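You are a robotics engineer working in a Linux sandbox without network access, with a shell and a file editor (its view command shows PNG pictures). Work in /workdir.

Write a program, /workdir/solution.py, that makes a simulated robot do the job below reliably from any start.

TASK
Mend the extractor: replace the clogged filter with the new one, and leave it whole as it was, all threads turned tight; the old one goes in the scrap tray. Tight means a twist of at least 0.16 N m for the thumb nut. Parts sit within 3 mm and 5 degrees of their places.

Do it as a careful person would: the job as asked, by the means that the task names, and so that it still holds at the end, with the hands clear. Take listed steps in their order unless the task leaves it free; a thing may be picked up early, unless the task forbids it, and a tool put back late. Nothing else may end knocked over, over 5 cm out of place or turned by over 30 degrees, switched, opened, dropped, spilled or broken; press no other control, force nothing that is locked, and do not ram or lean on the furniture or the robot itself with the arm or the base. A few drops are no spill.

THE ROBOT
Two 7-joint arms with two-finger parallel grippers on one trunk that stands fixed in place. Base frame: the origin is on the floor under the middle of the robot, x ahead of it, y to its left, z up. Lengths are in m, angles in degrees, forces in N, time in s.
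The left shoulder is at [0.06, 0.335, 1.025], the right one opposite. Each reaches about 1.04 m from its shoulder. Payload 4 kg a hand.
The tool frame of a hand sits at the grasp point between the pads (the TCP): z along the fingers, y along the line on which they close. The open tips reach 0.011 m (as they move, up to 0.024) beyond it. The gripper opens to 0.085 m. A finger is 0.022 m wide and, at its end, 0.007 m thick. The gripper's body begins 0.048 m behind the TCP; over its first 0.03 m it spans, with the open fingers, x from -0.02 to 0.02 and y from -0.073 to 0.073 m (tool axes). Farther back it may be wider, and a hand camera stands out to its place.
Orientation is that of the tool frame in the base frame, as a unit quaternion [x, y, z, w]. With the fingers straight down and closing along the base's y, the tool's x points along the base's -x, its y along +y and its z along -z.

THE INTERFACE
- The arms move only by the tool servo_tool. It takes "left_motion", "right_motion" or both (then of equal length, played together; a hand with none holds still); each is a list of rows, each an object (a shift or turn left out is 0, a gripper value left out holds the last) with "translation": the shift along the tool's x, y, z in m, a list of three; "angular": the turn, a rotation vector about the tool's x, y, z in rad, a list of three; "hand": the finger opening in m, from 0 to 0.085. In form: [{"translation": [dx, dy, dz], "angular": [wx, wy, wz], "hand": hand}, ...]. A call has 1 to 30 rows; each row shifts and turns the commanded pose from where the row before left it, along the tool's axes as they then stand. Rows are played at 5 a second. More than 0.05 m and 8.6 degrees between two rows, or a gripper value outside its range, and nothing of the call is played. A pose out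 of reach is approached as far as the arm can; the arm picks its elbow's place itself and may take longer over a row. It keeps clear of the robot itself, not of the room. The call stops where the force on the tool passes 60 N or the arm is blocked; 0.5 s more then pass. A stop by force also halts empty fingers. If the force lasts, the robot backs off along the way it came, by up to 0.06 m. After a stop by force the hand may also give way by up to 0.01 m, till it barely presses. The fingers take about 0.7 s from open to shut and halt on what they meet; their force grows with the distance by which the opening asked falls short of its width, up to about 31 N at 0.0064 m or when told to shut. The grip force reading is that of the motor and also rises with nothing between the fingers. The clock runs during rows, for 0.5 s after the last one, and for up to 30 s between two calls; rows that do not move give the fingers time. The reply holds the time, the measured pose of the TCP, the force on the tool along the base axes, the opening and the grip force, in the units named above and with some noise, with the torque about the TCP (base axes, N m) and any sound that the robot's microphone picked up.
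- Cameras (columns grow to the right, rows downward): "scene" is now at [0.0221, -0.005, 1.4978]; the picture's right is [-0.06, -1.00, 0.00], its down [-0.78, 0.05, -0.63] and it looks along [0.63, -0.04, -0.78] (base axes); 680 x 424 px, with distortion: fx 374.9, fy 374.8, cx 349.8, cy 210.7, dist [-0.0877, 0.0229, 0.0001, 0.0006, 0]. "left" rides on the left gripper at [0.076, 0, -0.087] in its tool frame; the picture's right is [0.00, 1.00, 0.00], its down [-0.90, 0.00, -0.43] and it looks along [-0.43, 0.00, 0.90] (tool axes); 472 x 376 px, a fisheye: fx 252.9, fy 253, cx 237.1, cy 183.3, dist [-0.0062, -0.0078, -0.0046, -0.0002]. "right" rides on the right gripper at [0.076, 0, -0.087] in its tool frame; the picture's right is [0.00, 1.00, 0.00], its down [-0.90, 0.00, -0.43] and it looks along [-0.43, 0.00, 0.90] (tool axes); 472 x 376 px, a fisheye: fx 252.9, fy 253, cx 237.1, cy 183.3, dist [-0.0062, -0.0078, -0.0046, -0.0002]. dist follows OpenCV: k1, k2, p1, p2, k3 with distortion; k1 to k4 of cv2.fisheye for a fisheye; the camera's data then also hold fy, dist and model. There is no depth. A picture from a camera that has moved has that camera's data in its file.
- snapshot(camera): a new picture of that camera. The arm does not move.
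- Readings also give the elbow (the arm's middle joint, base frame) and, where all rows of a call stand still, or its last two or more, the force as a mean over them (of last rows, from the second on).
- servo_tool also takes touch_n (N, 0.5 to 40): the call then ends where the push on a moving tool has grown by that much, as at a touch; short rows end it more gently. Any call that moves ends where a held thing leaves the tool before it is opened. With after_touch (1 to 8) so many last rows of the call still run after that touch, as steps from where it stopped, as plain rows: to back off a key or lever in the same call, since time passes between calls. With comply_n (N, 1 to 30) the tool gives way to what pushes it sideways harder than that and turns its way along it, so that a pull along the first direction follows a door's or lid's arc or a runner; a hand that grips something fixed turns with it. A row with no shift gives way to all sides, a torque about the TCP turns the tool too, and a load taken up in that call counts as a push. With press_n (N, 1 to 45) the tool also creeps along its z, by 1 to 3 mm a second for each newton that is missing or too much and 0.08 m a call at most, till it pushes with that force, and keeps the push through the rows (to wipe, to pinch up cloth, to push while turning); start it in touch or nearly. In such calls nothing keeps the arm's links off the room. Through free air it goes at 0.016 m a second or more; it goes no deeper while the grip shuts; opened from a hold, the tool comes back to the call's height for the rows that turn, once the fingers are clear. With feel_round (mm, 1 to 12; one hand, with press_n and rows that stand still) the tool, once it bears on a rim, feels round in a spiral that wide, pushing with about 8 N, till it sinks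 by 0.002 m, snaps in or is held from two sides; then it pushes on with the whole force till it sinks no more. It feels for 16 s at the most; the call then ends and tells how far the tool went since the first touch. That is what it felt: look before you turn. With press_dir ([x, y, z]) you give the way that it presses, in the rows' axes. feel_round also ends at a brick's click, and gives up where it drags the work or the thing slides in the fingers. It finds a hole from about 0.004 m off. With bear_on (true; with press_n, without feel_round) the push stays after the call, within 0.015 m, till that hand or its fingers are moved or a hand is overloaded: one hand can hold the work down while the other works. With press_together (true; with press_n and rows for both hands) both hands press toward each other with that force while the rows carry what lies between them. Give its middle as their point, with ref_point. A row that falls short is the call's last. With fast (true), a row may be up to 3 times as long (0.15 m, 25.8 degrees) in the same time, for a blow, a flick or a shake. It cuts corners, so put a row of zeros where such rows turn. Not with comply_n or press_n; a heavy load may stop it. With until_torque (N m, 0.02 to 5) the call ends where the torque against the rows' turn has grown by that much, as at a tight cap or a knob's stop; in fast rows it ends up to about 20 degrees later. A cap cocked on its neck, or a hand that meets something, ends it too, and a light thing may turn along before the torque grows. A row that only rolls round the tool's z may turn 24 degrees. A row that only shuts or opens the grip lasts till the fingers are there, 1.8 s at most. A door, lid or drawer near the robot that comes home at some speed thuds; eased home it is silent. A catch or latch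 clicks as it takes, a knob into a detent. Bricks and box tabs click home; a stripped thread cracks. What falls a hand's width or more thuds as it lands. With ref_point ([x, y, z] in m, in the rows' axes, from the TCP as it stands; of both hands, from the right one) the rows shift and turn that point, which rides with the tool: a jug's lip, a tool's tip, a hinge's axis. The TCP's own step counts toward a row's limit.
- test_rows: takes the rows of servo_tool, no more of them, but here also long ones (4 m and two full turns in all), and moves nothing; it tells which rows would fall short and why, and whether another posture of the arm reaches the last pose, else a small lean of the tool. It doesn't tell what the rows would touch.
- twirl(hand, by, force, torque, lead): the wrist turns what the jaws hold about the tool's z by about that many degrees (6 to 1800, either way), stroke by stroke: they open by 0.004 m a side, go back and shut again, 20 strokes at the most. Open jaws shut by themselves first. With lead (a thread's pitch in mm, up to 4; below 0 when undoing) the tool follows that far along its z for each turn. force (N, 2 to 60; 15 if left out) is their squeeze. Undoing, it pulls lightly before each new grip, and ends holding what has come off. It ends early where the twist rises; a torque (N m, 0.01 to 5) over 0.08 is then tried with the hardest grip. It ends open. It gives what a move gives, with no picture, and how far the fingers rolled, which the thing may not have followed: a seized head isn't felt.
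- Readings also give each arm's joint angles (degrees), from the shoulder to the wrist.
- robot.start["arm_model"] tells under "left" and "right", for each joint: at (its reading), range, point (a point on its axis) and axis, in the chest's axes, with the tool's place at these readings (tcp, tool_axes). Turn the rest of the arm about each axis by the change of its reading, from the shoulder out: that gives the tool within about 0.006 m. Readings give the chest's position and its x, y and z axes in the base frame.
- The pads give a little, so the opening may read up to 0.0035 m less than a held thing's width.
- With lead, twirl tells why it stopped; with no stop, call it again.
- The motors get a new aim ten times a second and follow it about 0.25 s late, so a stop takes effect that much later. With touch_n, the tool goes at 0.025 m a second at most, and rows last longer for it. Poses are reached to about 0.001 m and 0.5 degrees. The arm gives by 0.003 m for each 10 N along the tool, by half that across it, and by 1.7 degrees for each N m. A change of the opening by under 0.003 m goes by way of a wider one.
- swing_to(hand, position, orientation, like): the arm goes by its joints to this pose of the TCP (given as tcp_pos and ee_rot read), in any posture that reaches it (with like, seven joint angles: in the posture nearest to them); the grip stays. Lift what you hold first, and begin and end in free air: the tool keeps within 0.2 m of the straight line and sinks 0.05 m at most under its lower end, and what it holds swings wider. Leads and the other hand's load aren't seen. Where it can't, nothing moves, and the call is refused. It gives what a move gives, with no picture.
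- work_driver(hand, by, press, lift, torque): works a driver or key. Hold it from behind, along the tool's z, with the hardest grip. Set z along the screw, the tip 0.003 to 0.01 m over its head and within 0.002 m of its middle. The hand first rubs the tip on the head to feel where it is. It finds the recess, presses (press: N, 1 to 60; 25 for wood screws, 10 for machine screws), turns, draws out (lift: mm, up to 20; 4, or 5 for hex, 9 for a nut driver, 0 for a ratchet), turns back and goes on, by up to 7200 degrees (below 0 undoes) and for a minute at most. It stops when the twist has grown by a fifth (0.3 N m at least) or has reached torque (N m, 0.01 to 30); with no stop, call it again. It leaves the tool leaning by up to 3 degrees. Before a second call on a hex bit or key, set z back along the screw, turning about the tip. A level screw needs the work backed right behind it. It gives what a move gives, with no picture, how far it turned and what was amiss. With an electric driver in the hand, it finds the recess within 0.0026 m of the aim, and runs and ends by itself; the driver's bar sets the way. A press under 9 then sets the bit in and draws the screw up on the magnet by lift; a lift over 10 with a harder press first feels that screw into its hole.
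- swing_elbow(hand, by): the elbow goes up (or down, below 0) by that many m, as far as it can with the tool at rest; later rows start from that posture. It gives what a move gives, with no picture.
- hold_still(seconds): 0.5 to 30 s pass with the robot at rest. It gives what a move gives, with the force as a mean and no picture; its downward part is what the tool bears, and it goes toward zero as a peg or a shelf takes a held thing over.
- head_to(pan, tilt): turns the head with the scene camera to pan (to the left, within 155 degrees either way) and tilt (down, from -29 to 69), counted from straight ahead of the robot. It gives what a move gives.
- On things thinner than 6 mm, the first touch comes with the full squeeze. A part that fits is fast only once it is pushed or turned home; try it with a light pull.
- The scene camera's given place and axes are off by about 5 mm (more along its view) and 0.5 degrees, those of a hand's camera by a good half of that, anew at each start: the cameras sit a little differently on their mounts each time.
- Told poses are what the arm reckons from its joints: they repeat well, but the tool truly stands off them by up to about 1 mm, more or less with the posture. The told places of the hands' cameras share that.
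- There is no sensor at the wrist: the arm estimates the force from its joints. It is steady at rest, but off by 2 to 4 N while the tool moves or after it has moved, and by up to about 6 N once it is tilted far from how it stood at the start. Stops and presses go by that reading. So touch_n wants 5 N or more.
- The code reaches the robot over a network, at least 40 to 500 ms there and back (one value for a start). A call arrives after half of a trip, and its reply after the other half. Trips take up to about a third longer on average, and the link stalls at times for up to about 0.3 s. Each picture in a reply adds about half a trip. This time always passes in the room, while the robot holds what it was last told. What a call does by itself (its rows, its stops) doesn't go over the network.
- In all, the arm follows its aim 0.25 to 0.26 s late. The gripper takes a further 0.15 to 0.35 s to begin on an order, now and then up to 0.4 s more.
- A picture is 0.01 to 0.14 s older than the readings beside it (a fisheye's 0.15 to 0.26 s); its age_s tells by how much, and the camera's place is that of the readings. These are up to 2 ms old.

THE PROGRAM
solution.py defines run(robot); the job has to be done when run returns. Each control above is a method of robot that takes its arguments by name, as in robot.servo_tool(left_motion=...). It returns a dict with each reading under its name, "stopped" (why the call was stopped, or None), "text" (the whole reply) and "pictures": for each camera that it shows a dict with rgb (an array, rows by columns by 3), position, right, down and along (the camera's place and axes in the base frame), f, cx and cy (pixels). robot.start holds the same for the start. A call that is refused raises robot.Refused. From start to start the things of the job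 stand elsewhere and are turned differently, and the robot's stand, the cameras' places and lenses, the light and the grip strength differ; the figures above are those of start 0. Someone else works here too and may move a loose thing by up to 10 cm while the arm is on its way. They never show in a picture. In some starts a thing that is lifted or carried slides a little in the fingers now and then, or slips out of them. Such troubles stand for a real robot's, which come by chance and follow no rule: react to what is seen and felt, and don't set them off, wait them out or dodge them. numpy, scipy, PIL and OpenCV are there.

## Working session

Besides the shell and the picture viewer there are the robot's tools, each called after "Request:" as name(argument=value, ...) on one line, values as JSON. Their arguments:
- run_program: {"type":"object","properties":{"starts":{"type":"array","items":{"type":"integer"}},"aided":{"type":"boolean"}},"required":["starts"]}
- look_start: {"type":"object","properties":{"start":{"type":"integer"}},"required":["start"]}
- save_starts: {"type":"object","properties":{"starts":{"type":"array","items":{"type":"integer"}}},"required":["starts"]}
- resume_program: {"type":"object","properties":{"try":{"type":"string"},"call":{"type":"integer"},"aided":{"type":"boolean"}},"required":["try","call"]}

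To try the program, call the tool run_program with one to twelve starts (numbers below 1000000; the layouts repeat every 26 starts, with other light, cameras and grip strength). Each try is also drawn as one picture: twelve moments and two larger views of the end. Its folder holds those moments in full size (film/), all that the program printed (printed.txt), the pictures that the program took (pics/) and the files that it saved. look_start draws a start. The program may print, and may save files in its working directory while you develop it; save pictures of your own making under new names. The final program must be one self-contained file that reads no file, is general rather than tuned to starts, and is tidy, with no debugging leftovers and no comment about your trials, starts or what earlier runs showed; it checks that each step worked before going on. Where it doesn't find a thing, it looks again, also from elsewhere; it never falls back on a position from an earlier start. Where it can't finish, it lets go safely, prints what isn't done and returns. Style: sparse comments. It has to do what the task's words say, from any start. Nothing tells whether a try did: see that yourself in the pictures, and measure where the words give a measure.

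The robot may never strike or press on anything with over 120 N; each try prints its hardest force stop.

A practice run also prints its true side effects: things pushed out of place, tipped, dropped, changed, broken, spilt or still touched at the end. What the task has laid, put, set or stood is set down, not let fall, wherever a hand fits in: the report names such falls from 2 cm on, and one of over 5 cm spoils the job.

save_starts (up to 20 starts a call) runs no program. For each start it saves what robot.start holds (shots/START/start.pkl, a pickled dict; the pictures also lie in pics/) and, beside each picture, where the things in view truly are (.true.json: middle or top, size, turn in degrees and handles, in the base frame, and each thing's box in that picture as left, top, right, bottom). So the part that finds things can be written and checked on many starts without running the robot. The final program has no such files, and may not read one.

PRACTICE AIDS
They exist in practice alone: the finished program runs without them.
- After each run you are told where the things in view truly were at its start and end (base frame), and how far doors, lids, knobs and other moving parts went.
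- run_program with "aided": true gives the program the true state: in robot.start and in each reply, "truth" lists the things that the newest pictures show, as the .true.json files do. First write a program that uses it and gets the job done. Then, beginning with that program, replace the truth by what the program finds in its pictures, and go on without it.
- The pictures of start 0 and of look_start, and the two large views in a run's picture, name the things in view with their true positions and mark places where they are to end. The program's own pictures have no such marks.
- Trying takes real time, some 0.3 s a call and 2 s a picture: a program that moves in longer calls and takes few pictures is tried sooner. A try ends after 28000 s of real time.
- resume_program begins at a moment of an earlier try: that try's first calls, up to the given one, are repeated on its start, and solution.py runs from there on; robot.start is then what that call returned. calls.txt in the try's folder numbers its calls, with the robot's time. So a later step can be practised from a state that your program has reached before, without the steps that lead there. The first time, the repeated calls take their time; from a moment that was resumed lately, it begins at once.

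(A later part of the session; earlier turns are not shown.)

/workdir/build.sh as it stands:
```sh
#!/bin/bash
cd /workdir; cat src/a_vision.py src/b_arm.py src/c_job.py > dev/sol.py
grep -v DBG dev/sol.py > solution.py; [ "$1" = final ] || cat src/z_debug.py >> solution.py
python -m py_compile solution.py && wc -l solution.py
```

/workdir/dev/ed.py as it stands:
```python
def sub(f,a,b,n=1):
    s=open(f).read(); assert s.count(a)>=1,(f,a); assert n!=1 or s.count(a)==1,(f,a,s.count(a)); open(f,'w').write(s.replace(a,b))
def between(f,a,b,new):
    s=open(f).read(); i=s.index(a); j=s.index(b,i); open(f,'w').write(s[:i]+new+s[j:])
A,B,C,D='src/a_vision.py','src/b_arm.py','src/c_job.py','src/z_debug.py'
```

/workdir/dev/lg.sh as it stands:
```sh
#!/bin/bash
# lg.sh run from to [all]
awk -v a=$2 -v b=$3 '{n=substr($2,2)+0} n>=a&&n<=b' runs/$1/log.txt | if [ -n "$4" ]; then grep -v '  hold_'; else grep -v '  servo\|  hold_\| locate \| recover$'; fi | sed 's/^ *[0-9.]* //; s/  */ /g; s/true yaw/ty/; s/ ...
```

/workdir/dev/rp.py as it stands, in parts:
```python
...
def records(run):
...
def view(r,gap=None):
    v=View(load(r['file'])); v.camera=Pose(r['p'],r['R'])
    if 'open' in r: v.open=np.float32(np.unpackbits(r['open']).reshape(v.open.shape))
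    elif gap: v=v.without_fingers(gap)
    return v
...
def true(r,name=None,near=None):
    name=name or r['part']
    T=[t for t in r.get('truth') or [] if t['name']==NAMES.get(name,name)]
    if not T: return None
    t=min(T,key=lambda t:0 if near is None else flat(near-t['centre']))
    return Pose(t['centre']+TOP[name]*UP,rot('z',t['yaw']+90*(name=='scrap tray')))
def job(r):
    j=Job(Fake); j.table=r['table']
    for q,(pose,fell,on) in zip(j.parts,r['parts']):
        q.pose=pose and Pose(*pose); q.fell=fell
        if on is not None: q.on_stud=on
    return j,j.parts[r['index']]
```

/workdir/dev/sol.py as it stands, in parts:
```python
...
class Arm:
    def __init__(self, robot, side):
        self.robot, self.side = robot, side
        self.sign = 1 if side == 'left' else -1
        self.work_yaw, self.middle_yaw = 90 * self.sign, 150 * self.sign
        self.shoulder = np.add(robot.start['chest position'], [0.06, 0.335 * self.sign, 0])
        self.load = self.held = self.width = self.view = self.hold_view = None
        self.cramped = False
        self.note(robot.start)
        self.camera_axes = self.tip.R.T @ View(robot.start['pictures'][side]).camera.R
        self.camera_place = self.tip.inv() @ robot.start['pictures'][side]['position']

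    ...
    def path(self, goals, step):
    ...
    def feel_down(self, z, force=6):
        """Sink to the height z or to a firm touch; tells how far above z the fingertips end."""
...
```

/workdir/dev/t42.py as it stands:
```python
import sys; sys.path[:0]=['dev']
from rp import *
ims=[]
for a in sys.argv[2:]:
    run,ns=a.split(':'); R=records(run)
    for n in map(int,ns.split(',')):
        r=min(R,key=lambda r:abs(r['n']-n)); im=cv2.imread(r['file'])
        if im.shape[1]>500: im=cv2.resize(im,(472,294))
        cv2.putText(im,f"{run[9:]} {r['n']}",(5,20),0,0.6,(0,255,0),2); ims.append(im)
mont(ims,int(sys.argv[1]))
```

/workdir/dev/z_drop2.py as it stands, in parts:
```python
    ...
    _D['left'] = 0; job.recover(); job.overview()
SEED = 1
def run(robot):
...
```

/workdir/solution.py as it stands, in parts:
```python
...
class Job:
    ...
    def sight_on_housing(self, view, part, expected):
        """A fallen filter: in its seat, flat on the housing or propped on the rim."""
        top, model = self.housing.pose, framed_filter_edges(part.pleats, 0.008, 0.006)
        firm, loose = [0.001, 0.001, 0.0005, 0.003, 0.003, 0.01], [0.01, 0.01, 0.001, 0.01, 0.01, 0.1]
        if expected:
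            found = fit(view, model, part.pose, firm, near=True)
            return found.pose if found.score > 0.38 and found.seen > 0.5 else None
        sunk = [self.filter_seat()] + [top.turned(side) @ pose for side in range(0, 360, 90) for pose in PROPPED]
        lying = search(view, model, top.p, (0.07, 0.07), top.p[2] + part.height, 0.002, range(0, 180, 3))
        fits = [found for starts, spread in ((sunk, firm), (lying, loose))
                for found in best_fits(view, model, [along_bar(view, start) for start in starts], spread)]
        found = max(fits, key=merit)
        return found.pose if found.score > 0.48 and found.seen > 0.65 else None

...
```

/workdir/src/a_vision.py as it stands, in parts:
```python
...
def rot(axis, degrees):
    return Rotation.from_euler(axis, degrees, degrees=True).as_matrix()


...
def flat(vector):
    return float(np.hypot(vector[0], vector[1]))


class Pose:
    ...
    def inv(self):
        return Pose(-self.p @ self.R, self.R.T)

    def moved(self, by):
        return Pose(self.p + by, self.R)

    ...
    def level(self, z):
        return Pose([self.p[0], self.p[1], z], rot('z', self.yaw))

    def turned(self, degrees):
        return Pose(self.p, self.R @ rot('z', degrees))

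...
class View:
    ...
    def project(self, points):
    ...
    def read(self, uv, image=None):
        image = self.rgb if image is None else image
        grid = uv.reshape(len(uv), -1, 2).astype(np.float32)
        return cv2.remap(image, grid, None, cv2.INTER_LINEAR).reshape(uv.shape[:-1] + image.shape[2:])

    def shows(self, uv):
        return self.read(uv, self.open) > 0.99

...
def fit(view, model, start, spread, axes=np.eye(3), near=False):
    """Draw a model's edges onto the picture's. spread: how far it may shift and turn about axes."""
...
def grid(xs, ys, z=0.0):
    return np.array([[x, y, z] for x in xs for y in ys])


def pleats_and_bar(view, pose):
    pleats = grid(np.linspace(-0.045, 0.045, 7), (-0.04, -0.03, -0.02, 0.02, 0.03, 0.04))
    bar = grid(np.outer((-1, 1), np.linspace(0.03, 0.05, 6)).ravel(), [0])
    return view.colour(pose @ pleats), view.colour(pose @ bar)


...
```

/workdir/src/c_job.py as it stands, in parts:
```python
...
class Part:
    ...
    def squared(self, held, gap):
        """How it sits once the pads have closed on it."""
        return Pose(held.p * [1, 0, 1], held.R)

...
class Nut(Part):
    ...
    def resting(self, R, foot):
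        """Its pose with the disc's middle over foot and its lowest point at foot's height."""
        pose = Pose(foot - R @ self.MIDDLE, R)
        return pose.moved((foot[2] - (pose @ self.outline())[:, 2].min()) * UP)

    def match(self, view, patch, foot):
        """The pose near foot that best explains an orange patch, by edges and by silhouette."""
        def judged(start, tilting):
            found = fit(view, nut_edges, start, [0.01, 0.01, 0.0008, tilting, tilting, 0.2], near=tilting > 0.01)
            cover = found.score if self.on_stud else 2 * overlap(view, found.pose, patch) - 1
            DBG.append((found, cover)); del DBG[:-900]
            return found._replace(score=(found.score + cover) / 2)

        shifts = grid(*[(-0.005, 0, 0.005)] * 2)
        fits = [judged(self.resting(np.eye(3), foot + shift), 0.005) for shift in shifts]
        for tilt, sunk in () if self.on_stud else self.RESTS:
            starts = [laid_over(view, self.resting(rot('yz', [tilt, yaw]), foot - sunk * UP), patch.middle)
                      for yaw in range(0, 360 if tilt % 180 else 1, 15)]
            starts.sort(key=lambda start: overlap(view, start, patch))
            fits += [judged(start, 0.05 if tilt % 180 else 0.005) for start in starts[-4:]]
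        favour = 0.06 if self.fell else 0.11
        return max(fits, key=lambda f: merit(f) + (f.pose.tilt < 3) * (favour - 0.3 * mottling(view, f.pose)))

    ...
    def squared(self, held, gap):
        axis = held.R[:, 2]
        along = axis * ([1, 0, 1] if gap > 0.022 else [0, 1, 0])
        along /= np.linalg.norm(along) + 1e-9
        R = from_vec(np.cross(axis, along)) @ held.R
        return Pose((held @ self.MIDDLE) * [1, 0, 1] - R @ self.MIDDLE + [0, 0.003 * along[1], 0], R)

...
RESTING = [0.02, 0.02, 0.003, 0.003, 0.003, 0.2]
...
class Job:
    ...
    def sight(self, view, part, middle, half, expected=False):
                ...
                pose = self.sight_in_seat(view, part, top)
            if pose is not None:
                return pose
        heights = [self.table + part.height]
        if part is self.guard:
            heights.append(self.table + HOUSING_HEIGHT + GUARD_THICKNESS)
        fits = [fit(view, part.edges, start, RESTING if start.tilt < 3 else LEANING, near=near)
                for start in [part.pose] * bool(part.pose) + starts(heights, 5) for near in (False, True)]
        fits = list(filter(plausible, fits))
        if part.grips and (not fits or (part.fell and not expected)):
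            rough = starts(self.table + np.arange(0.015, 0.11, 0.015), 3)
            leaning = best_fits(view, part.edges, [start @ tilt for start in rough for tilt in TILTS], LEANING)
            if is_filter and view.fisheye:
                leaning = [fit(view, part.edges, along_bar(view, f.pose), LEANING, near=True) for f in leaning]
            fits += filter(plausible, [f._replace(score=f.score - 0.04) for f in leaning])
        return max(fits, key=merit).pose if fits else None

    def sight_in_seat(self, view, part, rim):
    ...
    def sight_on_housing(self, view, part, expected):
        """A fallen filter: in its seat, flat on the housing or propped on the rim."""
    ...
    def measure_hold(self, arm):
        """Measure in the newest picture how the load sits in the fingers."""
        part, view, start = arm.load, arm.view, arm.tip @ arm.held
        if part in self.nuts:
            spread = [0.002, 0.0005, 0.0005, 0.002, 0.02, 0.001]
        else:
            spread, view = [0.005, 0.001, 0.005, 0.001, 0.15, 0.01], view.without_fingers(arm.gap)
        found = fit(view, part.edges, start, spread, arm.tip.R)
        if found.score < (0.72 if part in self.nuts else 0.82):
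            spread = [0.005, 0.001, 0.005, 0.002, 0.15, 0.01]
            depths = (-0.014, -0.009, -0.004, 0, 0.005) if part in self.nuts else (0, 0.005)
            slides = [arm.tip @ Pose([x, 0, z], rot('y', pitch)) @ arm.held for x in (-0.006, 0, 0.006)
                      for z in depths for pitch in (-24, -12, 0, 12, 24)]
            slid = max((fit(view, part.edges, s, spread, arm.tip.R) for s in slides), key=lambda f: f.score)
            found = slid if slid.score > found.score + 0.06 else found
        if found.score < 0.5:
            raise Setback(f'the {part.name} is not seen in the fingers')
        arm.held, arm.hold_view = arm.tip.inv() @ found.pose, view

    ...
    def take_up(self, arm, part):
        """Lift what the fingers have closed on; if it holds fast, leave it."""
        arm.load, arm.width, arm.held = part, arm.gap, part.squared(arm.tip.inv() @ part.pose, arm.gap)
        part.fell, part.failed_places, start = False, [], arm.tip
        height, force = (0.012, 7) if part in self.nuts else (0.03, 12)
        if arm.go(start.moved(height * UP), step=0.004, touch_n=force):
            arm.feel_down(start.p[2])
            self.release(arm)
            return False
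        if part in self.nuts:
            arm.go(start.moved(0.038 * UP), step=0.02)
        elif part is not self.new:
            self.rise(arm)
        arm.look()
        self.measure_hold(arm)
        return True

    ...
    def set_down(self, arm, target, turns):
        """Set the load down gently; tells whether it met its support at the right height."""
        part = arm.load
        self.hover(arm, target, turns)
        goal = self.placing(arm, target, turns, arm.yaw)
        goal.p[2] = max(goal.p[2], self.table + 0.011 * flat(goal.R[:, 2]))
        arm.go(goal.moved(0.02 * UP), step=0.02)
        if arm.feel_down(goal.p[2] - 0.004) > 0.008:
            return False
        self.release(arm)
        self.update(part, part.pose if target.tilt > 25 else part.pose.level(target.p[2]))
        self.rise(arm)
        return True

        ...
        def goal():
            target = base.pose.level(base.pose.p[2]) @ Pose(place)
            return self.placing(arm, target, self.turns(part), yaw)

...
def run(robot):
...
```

```bash
cd /workdir; W=170 dev/lg.sh 024_start9 650 700 | grep -v "sight extractor" | head -20; python dev/t42.py 4 024_start9:660,664,457 024_start2:341
```

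```text
#653 hold new filter change [0.0, -0.1, 0.1] [-0.0, 0.1, 0.1] 0.79 31 [755.7, -310.3, 786.0] y-90.1 t0.1 ERR [-0.3, -9.3, -12.0] ty 90.0 tilt 0
#655 release right
#660 sight new filter [758.9, -297.0, 762.3] y89.9 t0.0 ['0.67/1.00'] others ['0.62', '0.58'] 12 ERR [2.9, 2.0, 10.3] ty 90.0 tilt 0
#660 pick right new filter
#664 sight new filter [758.4, -300.0, 757.8] y-90.1 t0.1 ['0.59/0.73'] others ['0.63', '0.62'] 12 ERR [2.4, -1.0, 5.8] ty 90.0 tilt 0
#667 sight new filter [758.4, -300.1, 757.1] y-90.0 t0.1 ['0.59/0.73'] others ['0.65', '0.65'] 12 ERR [2.4, -1.1, 5.1] ty 90.0 tilt 0
#673 take_up right new filter
#676 hold new filter change [-1.2, -0.1, 5.1] [-0.0, -0.7, 0.3] 0.89 1 [758.3, -300.4, 781.6] y-90.3 t0.5 ERR [0.3, -0.4, -0.4] ty 90.0 tilt 0
#676 set_down right [756.3, -309.4, 752.1] y90.0 t0.0 
#676 hover right [756.3, -309.4, 752.1] y90.0 t0.0 
#680 hold new filter change [-0.0, 0.0, 0.1] [-0.0, 0.0, 0.1] 0.89 1 [757.1, -309.2, 787.3] y-89.8 t0.2 ERR [0.1, -0.2, -0.7] ty 90.0 tilt 1
#683 release right
#688 sight new filter [756.3, -310.2, 751.2] y90.3 t0.0 ['0.82/1.00'] others ['0.66', '0.66'] 13 ERR [-0.7, -0.2, -0.8] ty 90.0 tilt 0
#691 sight new filter [756.4, -310.2, 751.3] y-89.7 t0.0 ['0.82/1.00'] others ['0.66', '0.66'] 13 ERR [-0.6, -0.2, -0.7] ty 90.0 tilt 0
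#691 pick right new filter [648.1, -55.7, 804.0] y89.8 t0.0
#695 sight new filter [756.6, -310.6, 752.2] y-89.8 t0.0 ['0.79/0.73'] others ['0.68', '0.57'] 12 ERR [-0.4, -0.6, 0.2] ty 90.0 tilt 0
```

View /workdir/dev/m.png

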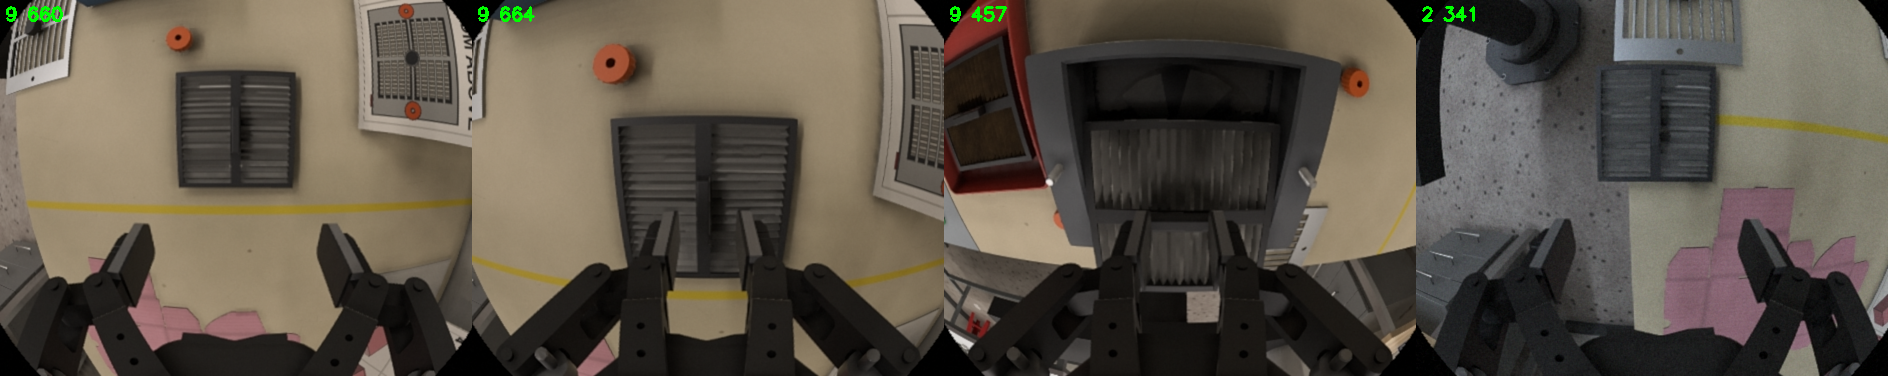

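```bash
cd /workdir; W=170 dev/lg.sh 024_start9 636 658 all | grep -v "sight extractor" | head -30; python dev/t42.py 3 024_start9:649,653,680
```

```text
#636 sight new filter [648.1, -55.8, 803.7] y89.9 t0.0 [] others [] 1 ERR [0.1, -0.8, -0.3] ty 90.0 tilt 0
#636 locate right new filter
#637 servo r 2 [648.4, -74.6, 875.8] q3,7 -55.9 48.6 f [-0.3, 0.3, -0.5] tz -0.12 gap 0.0848 0.1 
#639 sight new filter [648.1, -55.7, 803.8] y89.8 t0.0 [] others [] 1 ERR [0.1, -0.7, -0.2] ty 90.0 tilt 0
#639 pick right new filter
#640 servo r 2 [647.3, -55.8, 876.6] q3,7 -54.0 47.6 f [-1.4, 0.8, -1.5] tz 0.0 gap 0.0304 0.1 
#641 servo r 7 {'touch_n': 12} [649.0, -55.9, 825.2] q3,7 -53.7 46.0 f [0.2, 0.1, -0.6] tz -0.01 gap 0.0304 0.2 
#643 sight new filter [648.1, -55.7, 804.0] y89.8 t0.0 [] others [] 1 ERR [0.1, -0.7, 0.0] ty 90.0 tilt 0
#644 servo r 2 [648.0, -55.6, 825.1] q3,7 -53.4 45.7 f [0.0, -0.8, 0.1] tz 0.03 gap 0.0304 0.0 
#645 servo r 9 {'touch_n': 7} [647.7, -55.7, 806.5] q3,7 -52.6 45.4 f [-0.1, 1.3, -0.1] tz -0.19 gap 0.0304 0.0 
#646 servo r 1 [647.9, -55.6, 807.0] q3,7 -52.6 45.4 f [-1.0, 2.0, 0.5] tz -0.06 gap 0.0081 30.6 
#646 take_up right new filter
#647 servo r 9 {'touch_n': 12} [647.7, -56.0, 837.3] q3,7 -53.2 46.2 f [-1.6, 1.7, -0.8] tz -0.08 gap 0.0081 31.1 
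#649 hold new filter change [-9.9, -0.1, 10.2] [-0.0, 0.3, -0.2] 0.79 31 [647.5, -64.6, 822.5] y-90.0 t0.3 ERR [0.5, -9.6, -11.5] ty 90.0 tilt 0
#649 set_down right [756.3, -309.4, 752.1] y90.0 t0.0 
#649 hover right [756.3, -309.4, 752.1] y90.0 t0.0 
#650 servo r 3 [647.9, -55.8, 876.7] q3,7 -55.4 46.8 f [-0.7, -0.2, -0.7] tz -0.1 gap 0.0081 30.6 
#651 servo r 16 [755.9, -301.8, 800.6] q3,7 -52.0 77.3 f [-1.0, 0.6, -0.9] tz -0.16 gap 0.0081 30.9 
#653 hold new filter change [0.0, -0.1, 0.1] [-0.0, 0.1, 0.1] 0.79 31 [755.7, -310.3, 786.0] y-90.1 t0.1 ERR [-0.3, -9.3, -12.0] ty 90.0 tilt 0
#654 servo r 2 [756.1, -300.6, 787.2] q3,7 -51.6 77.0 f [0.3, -0.7, -1.1] tz -0.16 gap 0.0081 31.1 
#655 servo r 11 {'touch_n': 6} [756.3, -300.4, 762.5] q3,7 -53.4 76.1 f [-1.2, 0.0, -0.7] tz 0.1 gap 0.0081 30.3 
#655 release right
#656 servo r 1 [756.3, -300.6, 762.7] q3,7 -53.4 76.1 f [-0.5, -0.6, 0.0] tz 0.09 gap 0.0213 0.0 
#657 servo r 7 [756.4, -301.3, 876.2] q3,7 -52.8 80.1 f [-1.4, 0.3, -0.7] tz -0.12 gap 0.0213 0.0 
#657 locate right new filter
#658 servo r 3 [756.6, -343.8, 875.7] q3,7 -53.6 85.4 f [-1.9, 0.6, 0.3] tz -0.14 gap 0.0853 0.0 
```

View /workdir/dev/m.png

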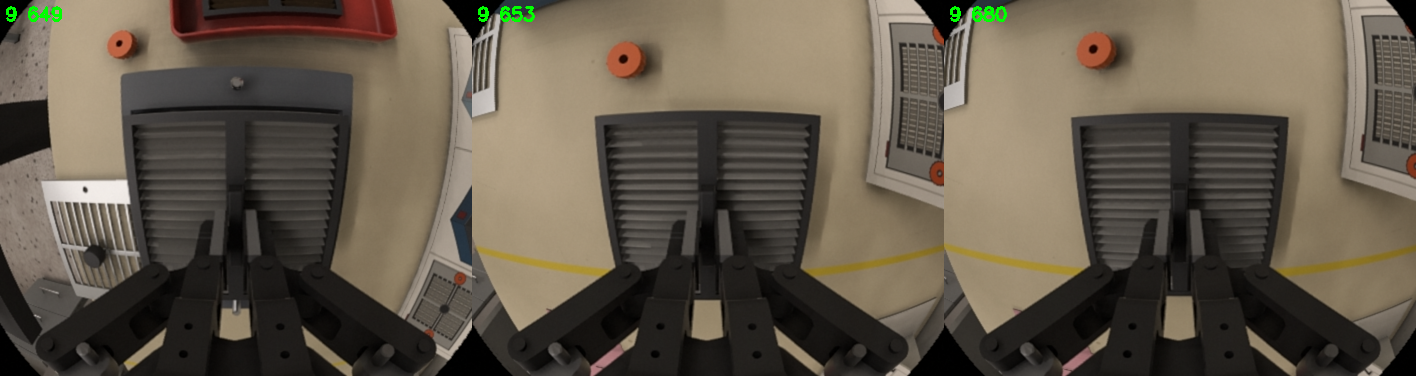

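```bash
cd /workdir; python - <<'E'
import sys; sys.path[:0]=['dev']
from ed import *
sub(C,'''        fits = list(filter(plausible, fits))
''','''        if is_filter and view.fisheye:
            best = max(fits, key=merit).pose.level(heights[0])
            fits += [fit(view, part.edges, best.moved(shift), RESTING, near=True) for shift in SHIFTS]
        fits = list(filter(plausible, fits))
''')
sub(C,'''        shifts = grid(*[(-0.005, 0, 0.005)] * 2)
        fits = [judged(self.resting(np.eye(3), foot + shift), 0.005) for shift in shifts]
''','''        fits = [judged(self.resting(np.eye(3), foot + shift), 0.005) for shift in SHIFTS]
''')
sub(A,'''def pleats_and_bar(''','''SHIFTS = grid((-0.005, 0, 0.005), (-0.005, 0, 0.005))


def pleats_and_bar(''')
sub(B,"self.load = self.held = self.width","self.load = self.held = self.grasped = self.width")
sub(C,"rot('y', pitch)) @ arm.held for x","rot('y', pitch)) @ arm.grasped for x")
sub(C,'''        arm.load, arm.width, arm.held = part, arm.gap, part.squared(arm.tip.inv() @ part.pose, arm.gap)
''','''        arm.load, arm.width = part, arm.gap
        arm.held = arm.grasped = part.squared(arm.tip.inv() @ part.pose, arm.gap)
''')
sub(C,'''        if arm.feel_down(goal.p[2] - 0.004) > 0.008:
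            return False
''','''        short = arm.feel_down(goal.p[2] - 0.004)
        if short > 0.008:
            return False
        if short < 0.001:
            arm.feel_down(goal.p[2] - 0.018)
''')
E
./build.sh; grep -n "spread\b" src/c_job.py | head; grep -h -A0 "servo.*touch_n': 6" runs/023_start12/log.txt | head -12 | cut -c1-170; time python dev/t35.py 'new filter,clogged filter' 024_start2 024_start9 024_start12 024_start19 | cut -c1-130
```

```text
1694 solution.py
306:        fits = [found for starts, spread in ((sunk, firm), (lying, loose))
307:                for found in best_fits(view, model, [along_bar(view, start) for start in starts], spread)]
408:            spread = [0.002, 0.0005, 0.0005, 0.002, 0.02, 0.001]
410:            spread, view = [0.005, 0.001, 0.005, 0.001, 0.15, 0.01], view.without_fingers(arm.gap)
411:        found = fit(view, part.edges, start, spread, arm.tip.R)
413:            spread = [0.005, 0.001, 0.005, 0.002, 0.15, 0.01]
417:            slid = max((fit(view, part.edges, s, spread, arm.tip.R) for s in slides), key=lambda f: f.score)
 201.7 #67     servo r 11 {'touch_n': 6} [479.5, -55.5, 742.4] q3,7 -68.9 81.7 f [0.2, -0.5, 1.6] tz -0.07 gap 0.0251 33.1 stopped in row 11 (right hand): touch 
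--
 337.4 #114     servo r 11 {'touch_n': 6} [746.0, -255.7, 745.4] q3,7 -71.6 62.5 f [-0.3, 0.6, 4.2] tz -0.05 gap 0.0251 32.8  
--
 378.1 #138     servo r 11 {'touch_n': 6} [482.0, -310.3, 746.7] q3,7 -77.8 31.5 f [0.7, 0.1, 0.7] tz 0.12 gap 0.0236 33.4 stopped in row 11 (right hand): touch 
--
 426.0 #167     servo l 11 {'touch_n': 6} [564.0, 77.1, 759.3] q3,7 -5.9 72.4 f [0.2, 0.4, -1.2] tz 0.02 gap 0.0081 32.4 stopped in row 11 (left hand): touch 
--
 500.0 #211     servo r 21 {'touch_n': 6} [596.8, -105.2, 812.1] q3,7 -77.0 30.7 f [0.1, -0.7, 0.4] tz 0.06 gap 0.0081 33.3 stopped in row 21 (right hand): touch 
--
 552.6 #243     servo r 12 {'touch_n': 6} [596.8, -105.1, 825.2] q3,7 -76.1 31.2 f [1.9, 0.6, 0.6] tz 0.02 gap 0.0236 32.8 stopped in row 12 (right hand): touch 
--
024_start2 341 new filter  (False,)  was [5, 0, 0] now [1, 0, 0] tilt 0 1.6s
024_start2 344 new filter  (False,)  was [5, 0, -1] now [1, 0, 0] tilt 0 1.6s
024_start2 348 new filter  (True,)  was [6, 0, 0] now [6, 0, 0] tilt 0 0.8s
024_start2 532 new filter  (False,) fell was [5, 1, -3] now [0, 0, -1] tilt 17 1.6s
024_start2 536 new filter  (True,) fell was [5, 0, 2] now [4, 0, -3] tilt 16 0.0s
024_start2 548 new filter  (False,) fell was [5, 0, -2] now [0, 0, 0] tilt 16 1.5s
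024_start2 552 new filter  (True,) fell was [5, 0, -2] now [5, 0, -2] tilt 15 0.0s
024_start2 45 checked; change max [5.  0.8 4.5] mean [0.47 0.08 0.3 ]
024_start9 453 new filter  (False,) fell was [5, 0, -3] now [1, 0, -1] tilt 18 1.6s
024_start9 457 new filter  (True,) fell was None now [8, 2, 3] tilt 13 0.8s
024_start9 462 new filter  (False,) fell was [5, 0, -4] now [1, 0, -1] tilt 18 1.6s
024_start9 471 new filter  (False,) fell was [5, 0, -4] now [6, 0, -3] tilt 17 1.6s
024_start9 475 new filter  (True,) fell was [10, -2, 2] now [8, 1, 2] tilt 14 0.8s
024_start9 480 new filter  (True,) fell was [0, 0, -1] now [8, -4, 3] tilt 6 0.8s
024_start9 660 new filter  (False,)  was [3, 2, 10] now [0, -1, -1] tilt 0 1.6s
024_start9 664 new filter  (True,)  was [2, -1, 6] now [2, -1, 6] tilt 0 0.8s
024_start9 667 new filter  (True,)  was [2, -1, 5] now [5, -1, -1] tilt 0 0.8s
024_start9 59 checked; change max [ 7.8  3.7 10.9] mean [0.49 0.23 0.54]
024_start12 316 new filter  (True,)  was [0, 5, 0] now [0, -1, 0] tilt 0 0.8s
024_start12 377 new filter  (True,)  was [0, 5, 0] now [0, 0, 0] tilt 0 0.8s
024_start12 382 new filter  (True,)  was [0, 5, 0] now [0, 0, 0] tilt 0 0.8s
024_start12 398 new filter  (False,) fell was [5, 2, -1] now [5, 2, -1] tilt 2 8.0s
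024_start12 463 new filter  (True,)  was [0, 5, 0] now [0, 0, 0] tilt 0 0.8s
024_start12 523 new filter  (True,)  was [0, 5, 0] now [0, 0, 0] tilt 0 0.8s
024_start12 591 new filter  (True,)  was [-1, 5, 0] now [-1, 0, 0] tilt 0 0.8s
024_start12 596 new filter  (True,)  was [-1, 5, 0] now [-1, -1, 0] tilt 0 0.8s
024_start12 791 new filter  (True,)  was [0, 5, 0] now [0, 0, -1] tilt 0 0.8s
024_start12 796 new filter  (True,)  was [0, 6, 0] now [0, 0, 0] tilt 0 0.8s
024_start12 53 checked; change max [4.4 5.5 0.7] mean [0.12 1.06 0.09]
024_start19 192 clogged filter  (True,) fell was None now [0, -1, -1] tilt 28 1.1s
024_start19 197 clogged filter  (False,) fell was None now [0, -1, -1] tilt 26 10.1s
024_start19 203 clogged filter  (False,) fell was None now [1, 0, -4] tilt 26 10.9s
024_start19 206 clogged filter  (False,) fell was None now [0, -2, -2] tilt 26 9.9s
024_start19 209 clogged filter  (False,) fell was None now [0, -1, -1] tilt 26 11.1s
024_start19 212 clogged filter  (False,) fell was None now [-1, -1, -2] tilt 26 10.6s
024_start19 215 clogged filter  (False,) fell was None now [0, -1, -2] tilt 26 11.6s
024_start19 221 clogged filter  (False,) fell was None now [1, 0, -4] tilt 26 11.4s
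024_start19 227 clogged filter  (False,) fell was None now [0, -1, -1] tilt 26 11.6s
024_start19 230 clogged filter  (False,) fell was None now [-1, -1, -2] tilt 26 11.6s
024_start19 233 clogged filter  (False,) fell was None now [0, -1, -1] tilt 26 10.9s
024_start19 239 clogged filter  (False,) fell was None now [27, -128, 54] tilt 2 1.5s
024_start19 245 clogged filter  (False,) fell was None now [32, -141, 26] tilt 0 1.9s
024_start19 248 clogged filter  (False,) fell was None now [-1, -1, -1] tilt 26 11.7s
024_start19 251 clogged filter  (False,) fell was None now [0, -1, -2] tilt 26 11.3s
024_start19 257 clogged filter  (False,) fell was None now [1, -1, -3] tilt 26 10.6s
024_start19 263 clogged filter  (False,) fell was None now [23, -136, 50] tilt 1 1.6s
024_start19 266 clogged filter  (False,) fell was None now [-1, -1, -2] tilt 26 10.6s
024_start19 269 clogged filter  (False,) fell was None now [0, -1, -2] tilt 26 10.2s
024_start19 275 clogged filter  (False,) fell was None now [0, 0, -2] tilt 26 10.4s
024_start19 281 clogged filter  (False,) fell was None now [-1, -1, -1] tilt 25 11.0s
024_start19 284 clogged filter  (False,) fell was None now [-1, -1, -2] tilt 26 10.9s
024_start19 287 clogged filter  (False,) fell was None now [0, -1, -1] tilt 26 10.7s
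024_start19 293 clogged filter  (False,) fell was None now [27, -129, 55] tilt 2 1.6s
024_start19 299 clogged filter  (False,) fell was None now [-1, -1, 0] tilt 25 11.6s
024_start19 302 clogged filter  (False,) fell was None now [-1, -1, -2] tilt 26 11.0s
024_start19 41 checked; change max [0. 0. 0.] mean [0. 0. 0.]
real	9m10.630s
user	11m13.183s
sys	0m33.592s
```

```bash
cd /workdir; python - <<'E'
import sys; sys.path[:0]=['dev']
from ed import *
between(A,'def along_bar','def same_pleats','''def pleating(view, pose):
    """How much more a filter's face ripples along its bar than across it."""
    steps = np.linspace(-0.048, 0.048, 49)
    uv = view.project(pose @ grid(steps, steps).reshape(49, 49, 3))
    shade = np.ma.masked_array(view.read(uv).sum(-1), ~view.shows(uv))
    along, across = (np.median(np.r_[np.abs(np.diff(shade, axis=k).mean(1 - k)).compressed(), 0]) for k in (0, 1))
    return (along + 0.01) / (across + 0.01)


def along_bar(view, pose):
    return pose.turned(90) if pleating(view, pose) < 1 else pose


''')
E
./build.sh; cat > dev/t55.py <<'E'
import sys; sys.path[:0]=['dev']
from rp import *
from multiprocessing import Pool
cv2.setNumThreads(1)
def one(run):
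    o=[]
    for r in records(run):
        if 'parts' in r and 'filter' in r['part'] and r['parts'][r['index']][1] and not r['args'][2] and 'scene' not in r['file']:
            v=view(r); j,part=job(r); T=true(r); F=[]
            b=sol.best_fits
            def bf(*a,**k): x=b(*a,**k); F.extend(x); return x
            sol.best_fits=bf; p=j.sight_on_housing(v,part,False); sol.best_fits=b
            f=max(F,key=merit); on=T is not None and flat(T.p-j.housing.pose.p)<0.06
            if on or f.score>0.42: o.append('%s %d %s %s %.2f/%.2f pleat %.1f looks %s e %s'%(run[4:],r['n'],r['part'][:3],'ON ' if on else 'off',f.score,f.seen,pleating(v,f.pose),part.looks(v,f.pose),on and round(1000*np.linalg.norm(f.pose.p-T.p))))
    return o
with Pool(2) as P:
    for o in P.imap(one,sys.argv[1:]): print('\n'.join(o),flush=True)
E
time python dev/t55.py 024_start2 024_start9 024_start12 024_start19 024_start46 023_start46 023_start21
```

```text
1698 solution.py
start2 183 clo ON  0.69/0.99 pleat 4.8 looks True e 1
start2 199 clo ON  0.61/0.99 pleat 3.1 looks True e 1
start2 263 new ON  0.67/1.00 pleat 2.2 looks True e 0
start2 421 new ON  0.67/1.00 pleat 2.3 looks True e 1
start2 532 new ON  0.54/0.97 pleat 2.1 looks True e 1
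start2 548 new ON  0.51/0.97 pleat 2.6 looks True e 0multiprocessing.pool.RemoteTraceback: 
"""
Traceback (most recent call last):
  File "/workdir/dev/t55.py", line 8, in one
    if 'parts' in r and 'filter' in r['part'] and r['parts'][r['index']][1] and not r['args'][2] and 'scene' not in r['file']:
                                                                                    ~~~~~~~~~^^^
IndexError: tuple index out of range
"""

The above exception was the direct cause of the following exception:

Traceback (most recent call last):
  File "/workdir/dev/t55.py", line 17, in <module>
    for o in P.imap(one,sys.argv[1:]): print('\n'.join(o),flush=True)
             ~~~~~~^^^^^^^^^^^^^^^^^^
IndexError: tuple index out of range

real	0m12.926s
user	0m25.133s
sys	0m0.238s
```

```bash
cd /workdir; sed -i "s/not r\['args'\]\[2\] and 'scene' not in r\['file'\]/'scene' not in r['file'] and not r['args'][2]/" dev/t55.py; time python dev/t55.py 024_start9 024_start12 024_start19 024_start46 023_start46 023_start21
```

```text
start9 207 clo off 0.42/1.00 pleat 1.2 looks False e False
start9 210 clo off 0.61/0.13 pleat 2.5 looks False e False
start9 213 clo off 0.57/0.60 pleat 1.0 looks False e False
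start9 239 clo off 0.49/0.20 pleat 0.0 looks False e False
start9 306 new ON  0.53/1.00 pleat 2.6 looks True e 1
start9 430 new off 0.60/0.19 pleat 1.0 looks False e False
start9 453 new ON  0.53/0.99 pleat 1.8 looks True e 1
start9 462 new ON  0.53/0.93 pleat 2.6 looks True e 1
start9 471 new ON  0.56/0.97 pleat 2.3 looks True e 6
start9 586 new ON  0.55/1.00 pleat 2.8 looks True e 1
start12 204 clo off 0.55/0.26 pleat 1.5 looks False e False
start12 224 clo off 0.64/0.33 pleat 1.8 looks False e False
start12 283 new ON  0.69/1.00 pleat 2.6 looks True e 2
start12 398 new off 0.43/0.89 pleat 1.2 looks False e False
start12 401 new off 0.44/0.94 pleat 0.9 looks False e False
start12 497 new ON  0.67/1.00 pleat 5.5 looks True e 2
start19 197 clo off 0.63/0.36 pleat 2.4 looks False e False
start19 203 clo off 0.47/0.69 pleat 1.7 looks False e False
start19 206 clo off 0.48/0.11 pleat 0.8 looks False e False
start19 209 clo off 0.45/1.00 pleat 1.1 looks False e False
start19 215 clo off 0.61/0.39 pleat 1.7 looks False e False
start19 221 clo off 0.47/0.69 pleat 1.6 looks False e False
start19 224 clo off 0.46/0.08 pleat 0.3 looks False e False
start19 227 clo off 0.46/1.00 pleat 1.4 looks False e False
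start19 230 clo off 0.43/0.59 pleat 1.4 looks False e False
start19 233 clo off 0.66/0.38 pleat 1.7 looks False e False
start19 239 clo off 0.48/0.69 pleat 1.6 looks False e False
start19 245 clo off 0.50/1.00 pleat 1.3 looks False e False
start19 248 clo off 0.44/0.56 pleat 1.1 looks False e False
start19 251 clo off 0.64/0.35 pleat 2.6 looks False e False
start19 257 clo off 0.47/0.72 pleat 1.4 looks False e False
start19 260 clo off 0.48/0.08 pleat 1.1 looks False e False
start19 263 clo off 0.50/1.00 pleat 1.4 looks False e False
start19 266 clo off 0.50/0.57 pleat 1.0 looks False e False
start19 269 clo off 0.62/0.34 pleat 2.0 looks False e False
start19 275 clo off 0.47/0.69 pleat 1.5 looks False e False
start19 278 clo off 0.46/0.11 pleat 1.0 looks False e False
start19 281 clo off 0.45/1.00 pleat 1.2 looks False e False
start19 287 clo off 0.60/0.36 pleat 1.6 looks False e False
start19 293 clo off 0.52/0.70 pleat 1.5 looks False e False
start19 296 clo off 0.49/0.13 pleat 2.1 looks False e False
start19 299 clo off 0.44/1.00 pleat 1.5 looks False e False
start19 302 clo off 0.48/0.57 pleat 1.5 looks False e False
start46 189 clo off 0.60/0.09 pleat 1.0 looks False e False
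start46 212 clo off 0.63/0.08 pleat 1.0 looks False e False
start46 287 new ON  0.64/1.00 pleat 2.8 looks True e 1
start46 397 new off 0.66/0.24 pleat 0.4 looks False e False
start46 400 new off 0.76/0.28 pleat 1.5 looks False e False
start46 409 new off 0.70/0.24 pleat 2.6 looks False e False
start46 412 new off 0.67/0.17 pleat 1.0 looks False e False
start46 418 new off 0.69/0.25 pleat 1.0 looks False e False
start46 421 new off 0.80/0.28 pleat 1.5 looks False e False
start46 430 new off 0.73/0.28 pleat 1.7 looks False e False
start46 433 new off 0.68/0.25 pleat 0.9 looks False e False
start46 439 new off 0.66/0.19 pleat 0.7 looks False e False
start46 442 new off 0.84/0.28 pleat 1.8 looks False e False
start46 451 new off 0.73/0.28 pleat 0.8 looks False e False
start46 454 new off 0.66/0.28 pleat 0.6 looks False e False
start46 460 new off 0.67/0.19 pleat 1.6 looks False e False
start46 463 new off 0.83/0.28 pleat 1.9 looks False e False
start46 472 new off 0.70/0.30 pleat 0.6 looks False e False
start46 475 new off 0.69/0.26 pleat 0.4 looks False e False
start46 481 new off 0.67/0.25 pleat 0.6 looks False e False
start46 484 new off 0.81/0.28 pleat 1.9 looks False e False
start46 493 new off 0.77/0.28 pleat 3.4 looks False e False
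start46 496 new off 0.68/0.24 pleat 1.0 looks False e False
start46 502 new off 0.67/0.17 pleat 1.0 looks False e False
start46 505 new off 0.79/0.28 pleat 1.5 looks False e False
start46 508 new off 0.43/0.82 pleat 1.4 looks False e False
start46 514 new off 0.77/0.26 pleat 2.4 looks False e False
start46 517 new off 0.66/0.17 pleat 1.4 looks False e False
start46 523 new off 0.64/0.16 pleat 1.2 looks False e False
start46 526 new off 0.79/0.28 pleat 1.3 looks False e False
start46 535 new off 0.72/0.28 pleat 2.2 looks False e False
start46 209 new ON  0.59/1.00 pleat 3.2 looks True e 1
start46 224 new ON  0.58/1.00 pleat 6.5 looks True e 1
start46 244 new ON  0.62/1.00 pleat 5.7 looks True e 1
start46 258 new ON  0.62/1.00 pleat 4.3 looks True e 1
start21 203 new off 0.75/0.18 pleat 1.5 looks False e False
real	1m9.944s
user	2m10.216s
sys	0m0.759s
```

```bash
cd /workdir; python - <<'E'
import sys; sys.path[:0]=['dev']
from ed import *
between(A,'def pleating','def same_pleats','''def along_bar(view, pose):
    """A filter's pose or its quarter turn: the one whose x runs across the pleats in the picture."""
    steps = np.linspace(-0.048, 0.048, 49)
    uv = view.project(pose @ grid(steps, steps).reshape(49, 49, 3))
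    shade = np.ma.masked_array(view.read(uv).sum(-1), ~view.shows(uv))
    along, across = (np.median(np.r_[np.abs(np.diff(shade, axis=k).mean(1 - k)).compressed(), 0]) for k in (0, 1))
    return pose.turned(90) if across > along else pose


''')
sub(C,"return found.pose if found.score > 0.48 and found.seen > 0.65 else None","return found.pose if found.score > 0.46 and found.seen > 0.65 and part.looks(view, found.pose) else None")
E
sed -i 's/^SEED = 1/SEED = 2/; s/or _S\[.t.\] > 2500/or _S["t"] > 1700/' dev/z_drop2.py; ./build.sh; cat dev/z_drop2.py >> solution.py; python -m py_compile solution.py
```

```text
1694 solution.py
```

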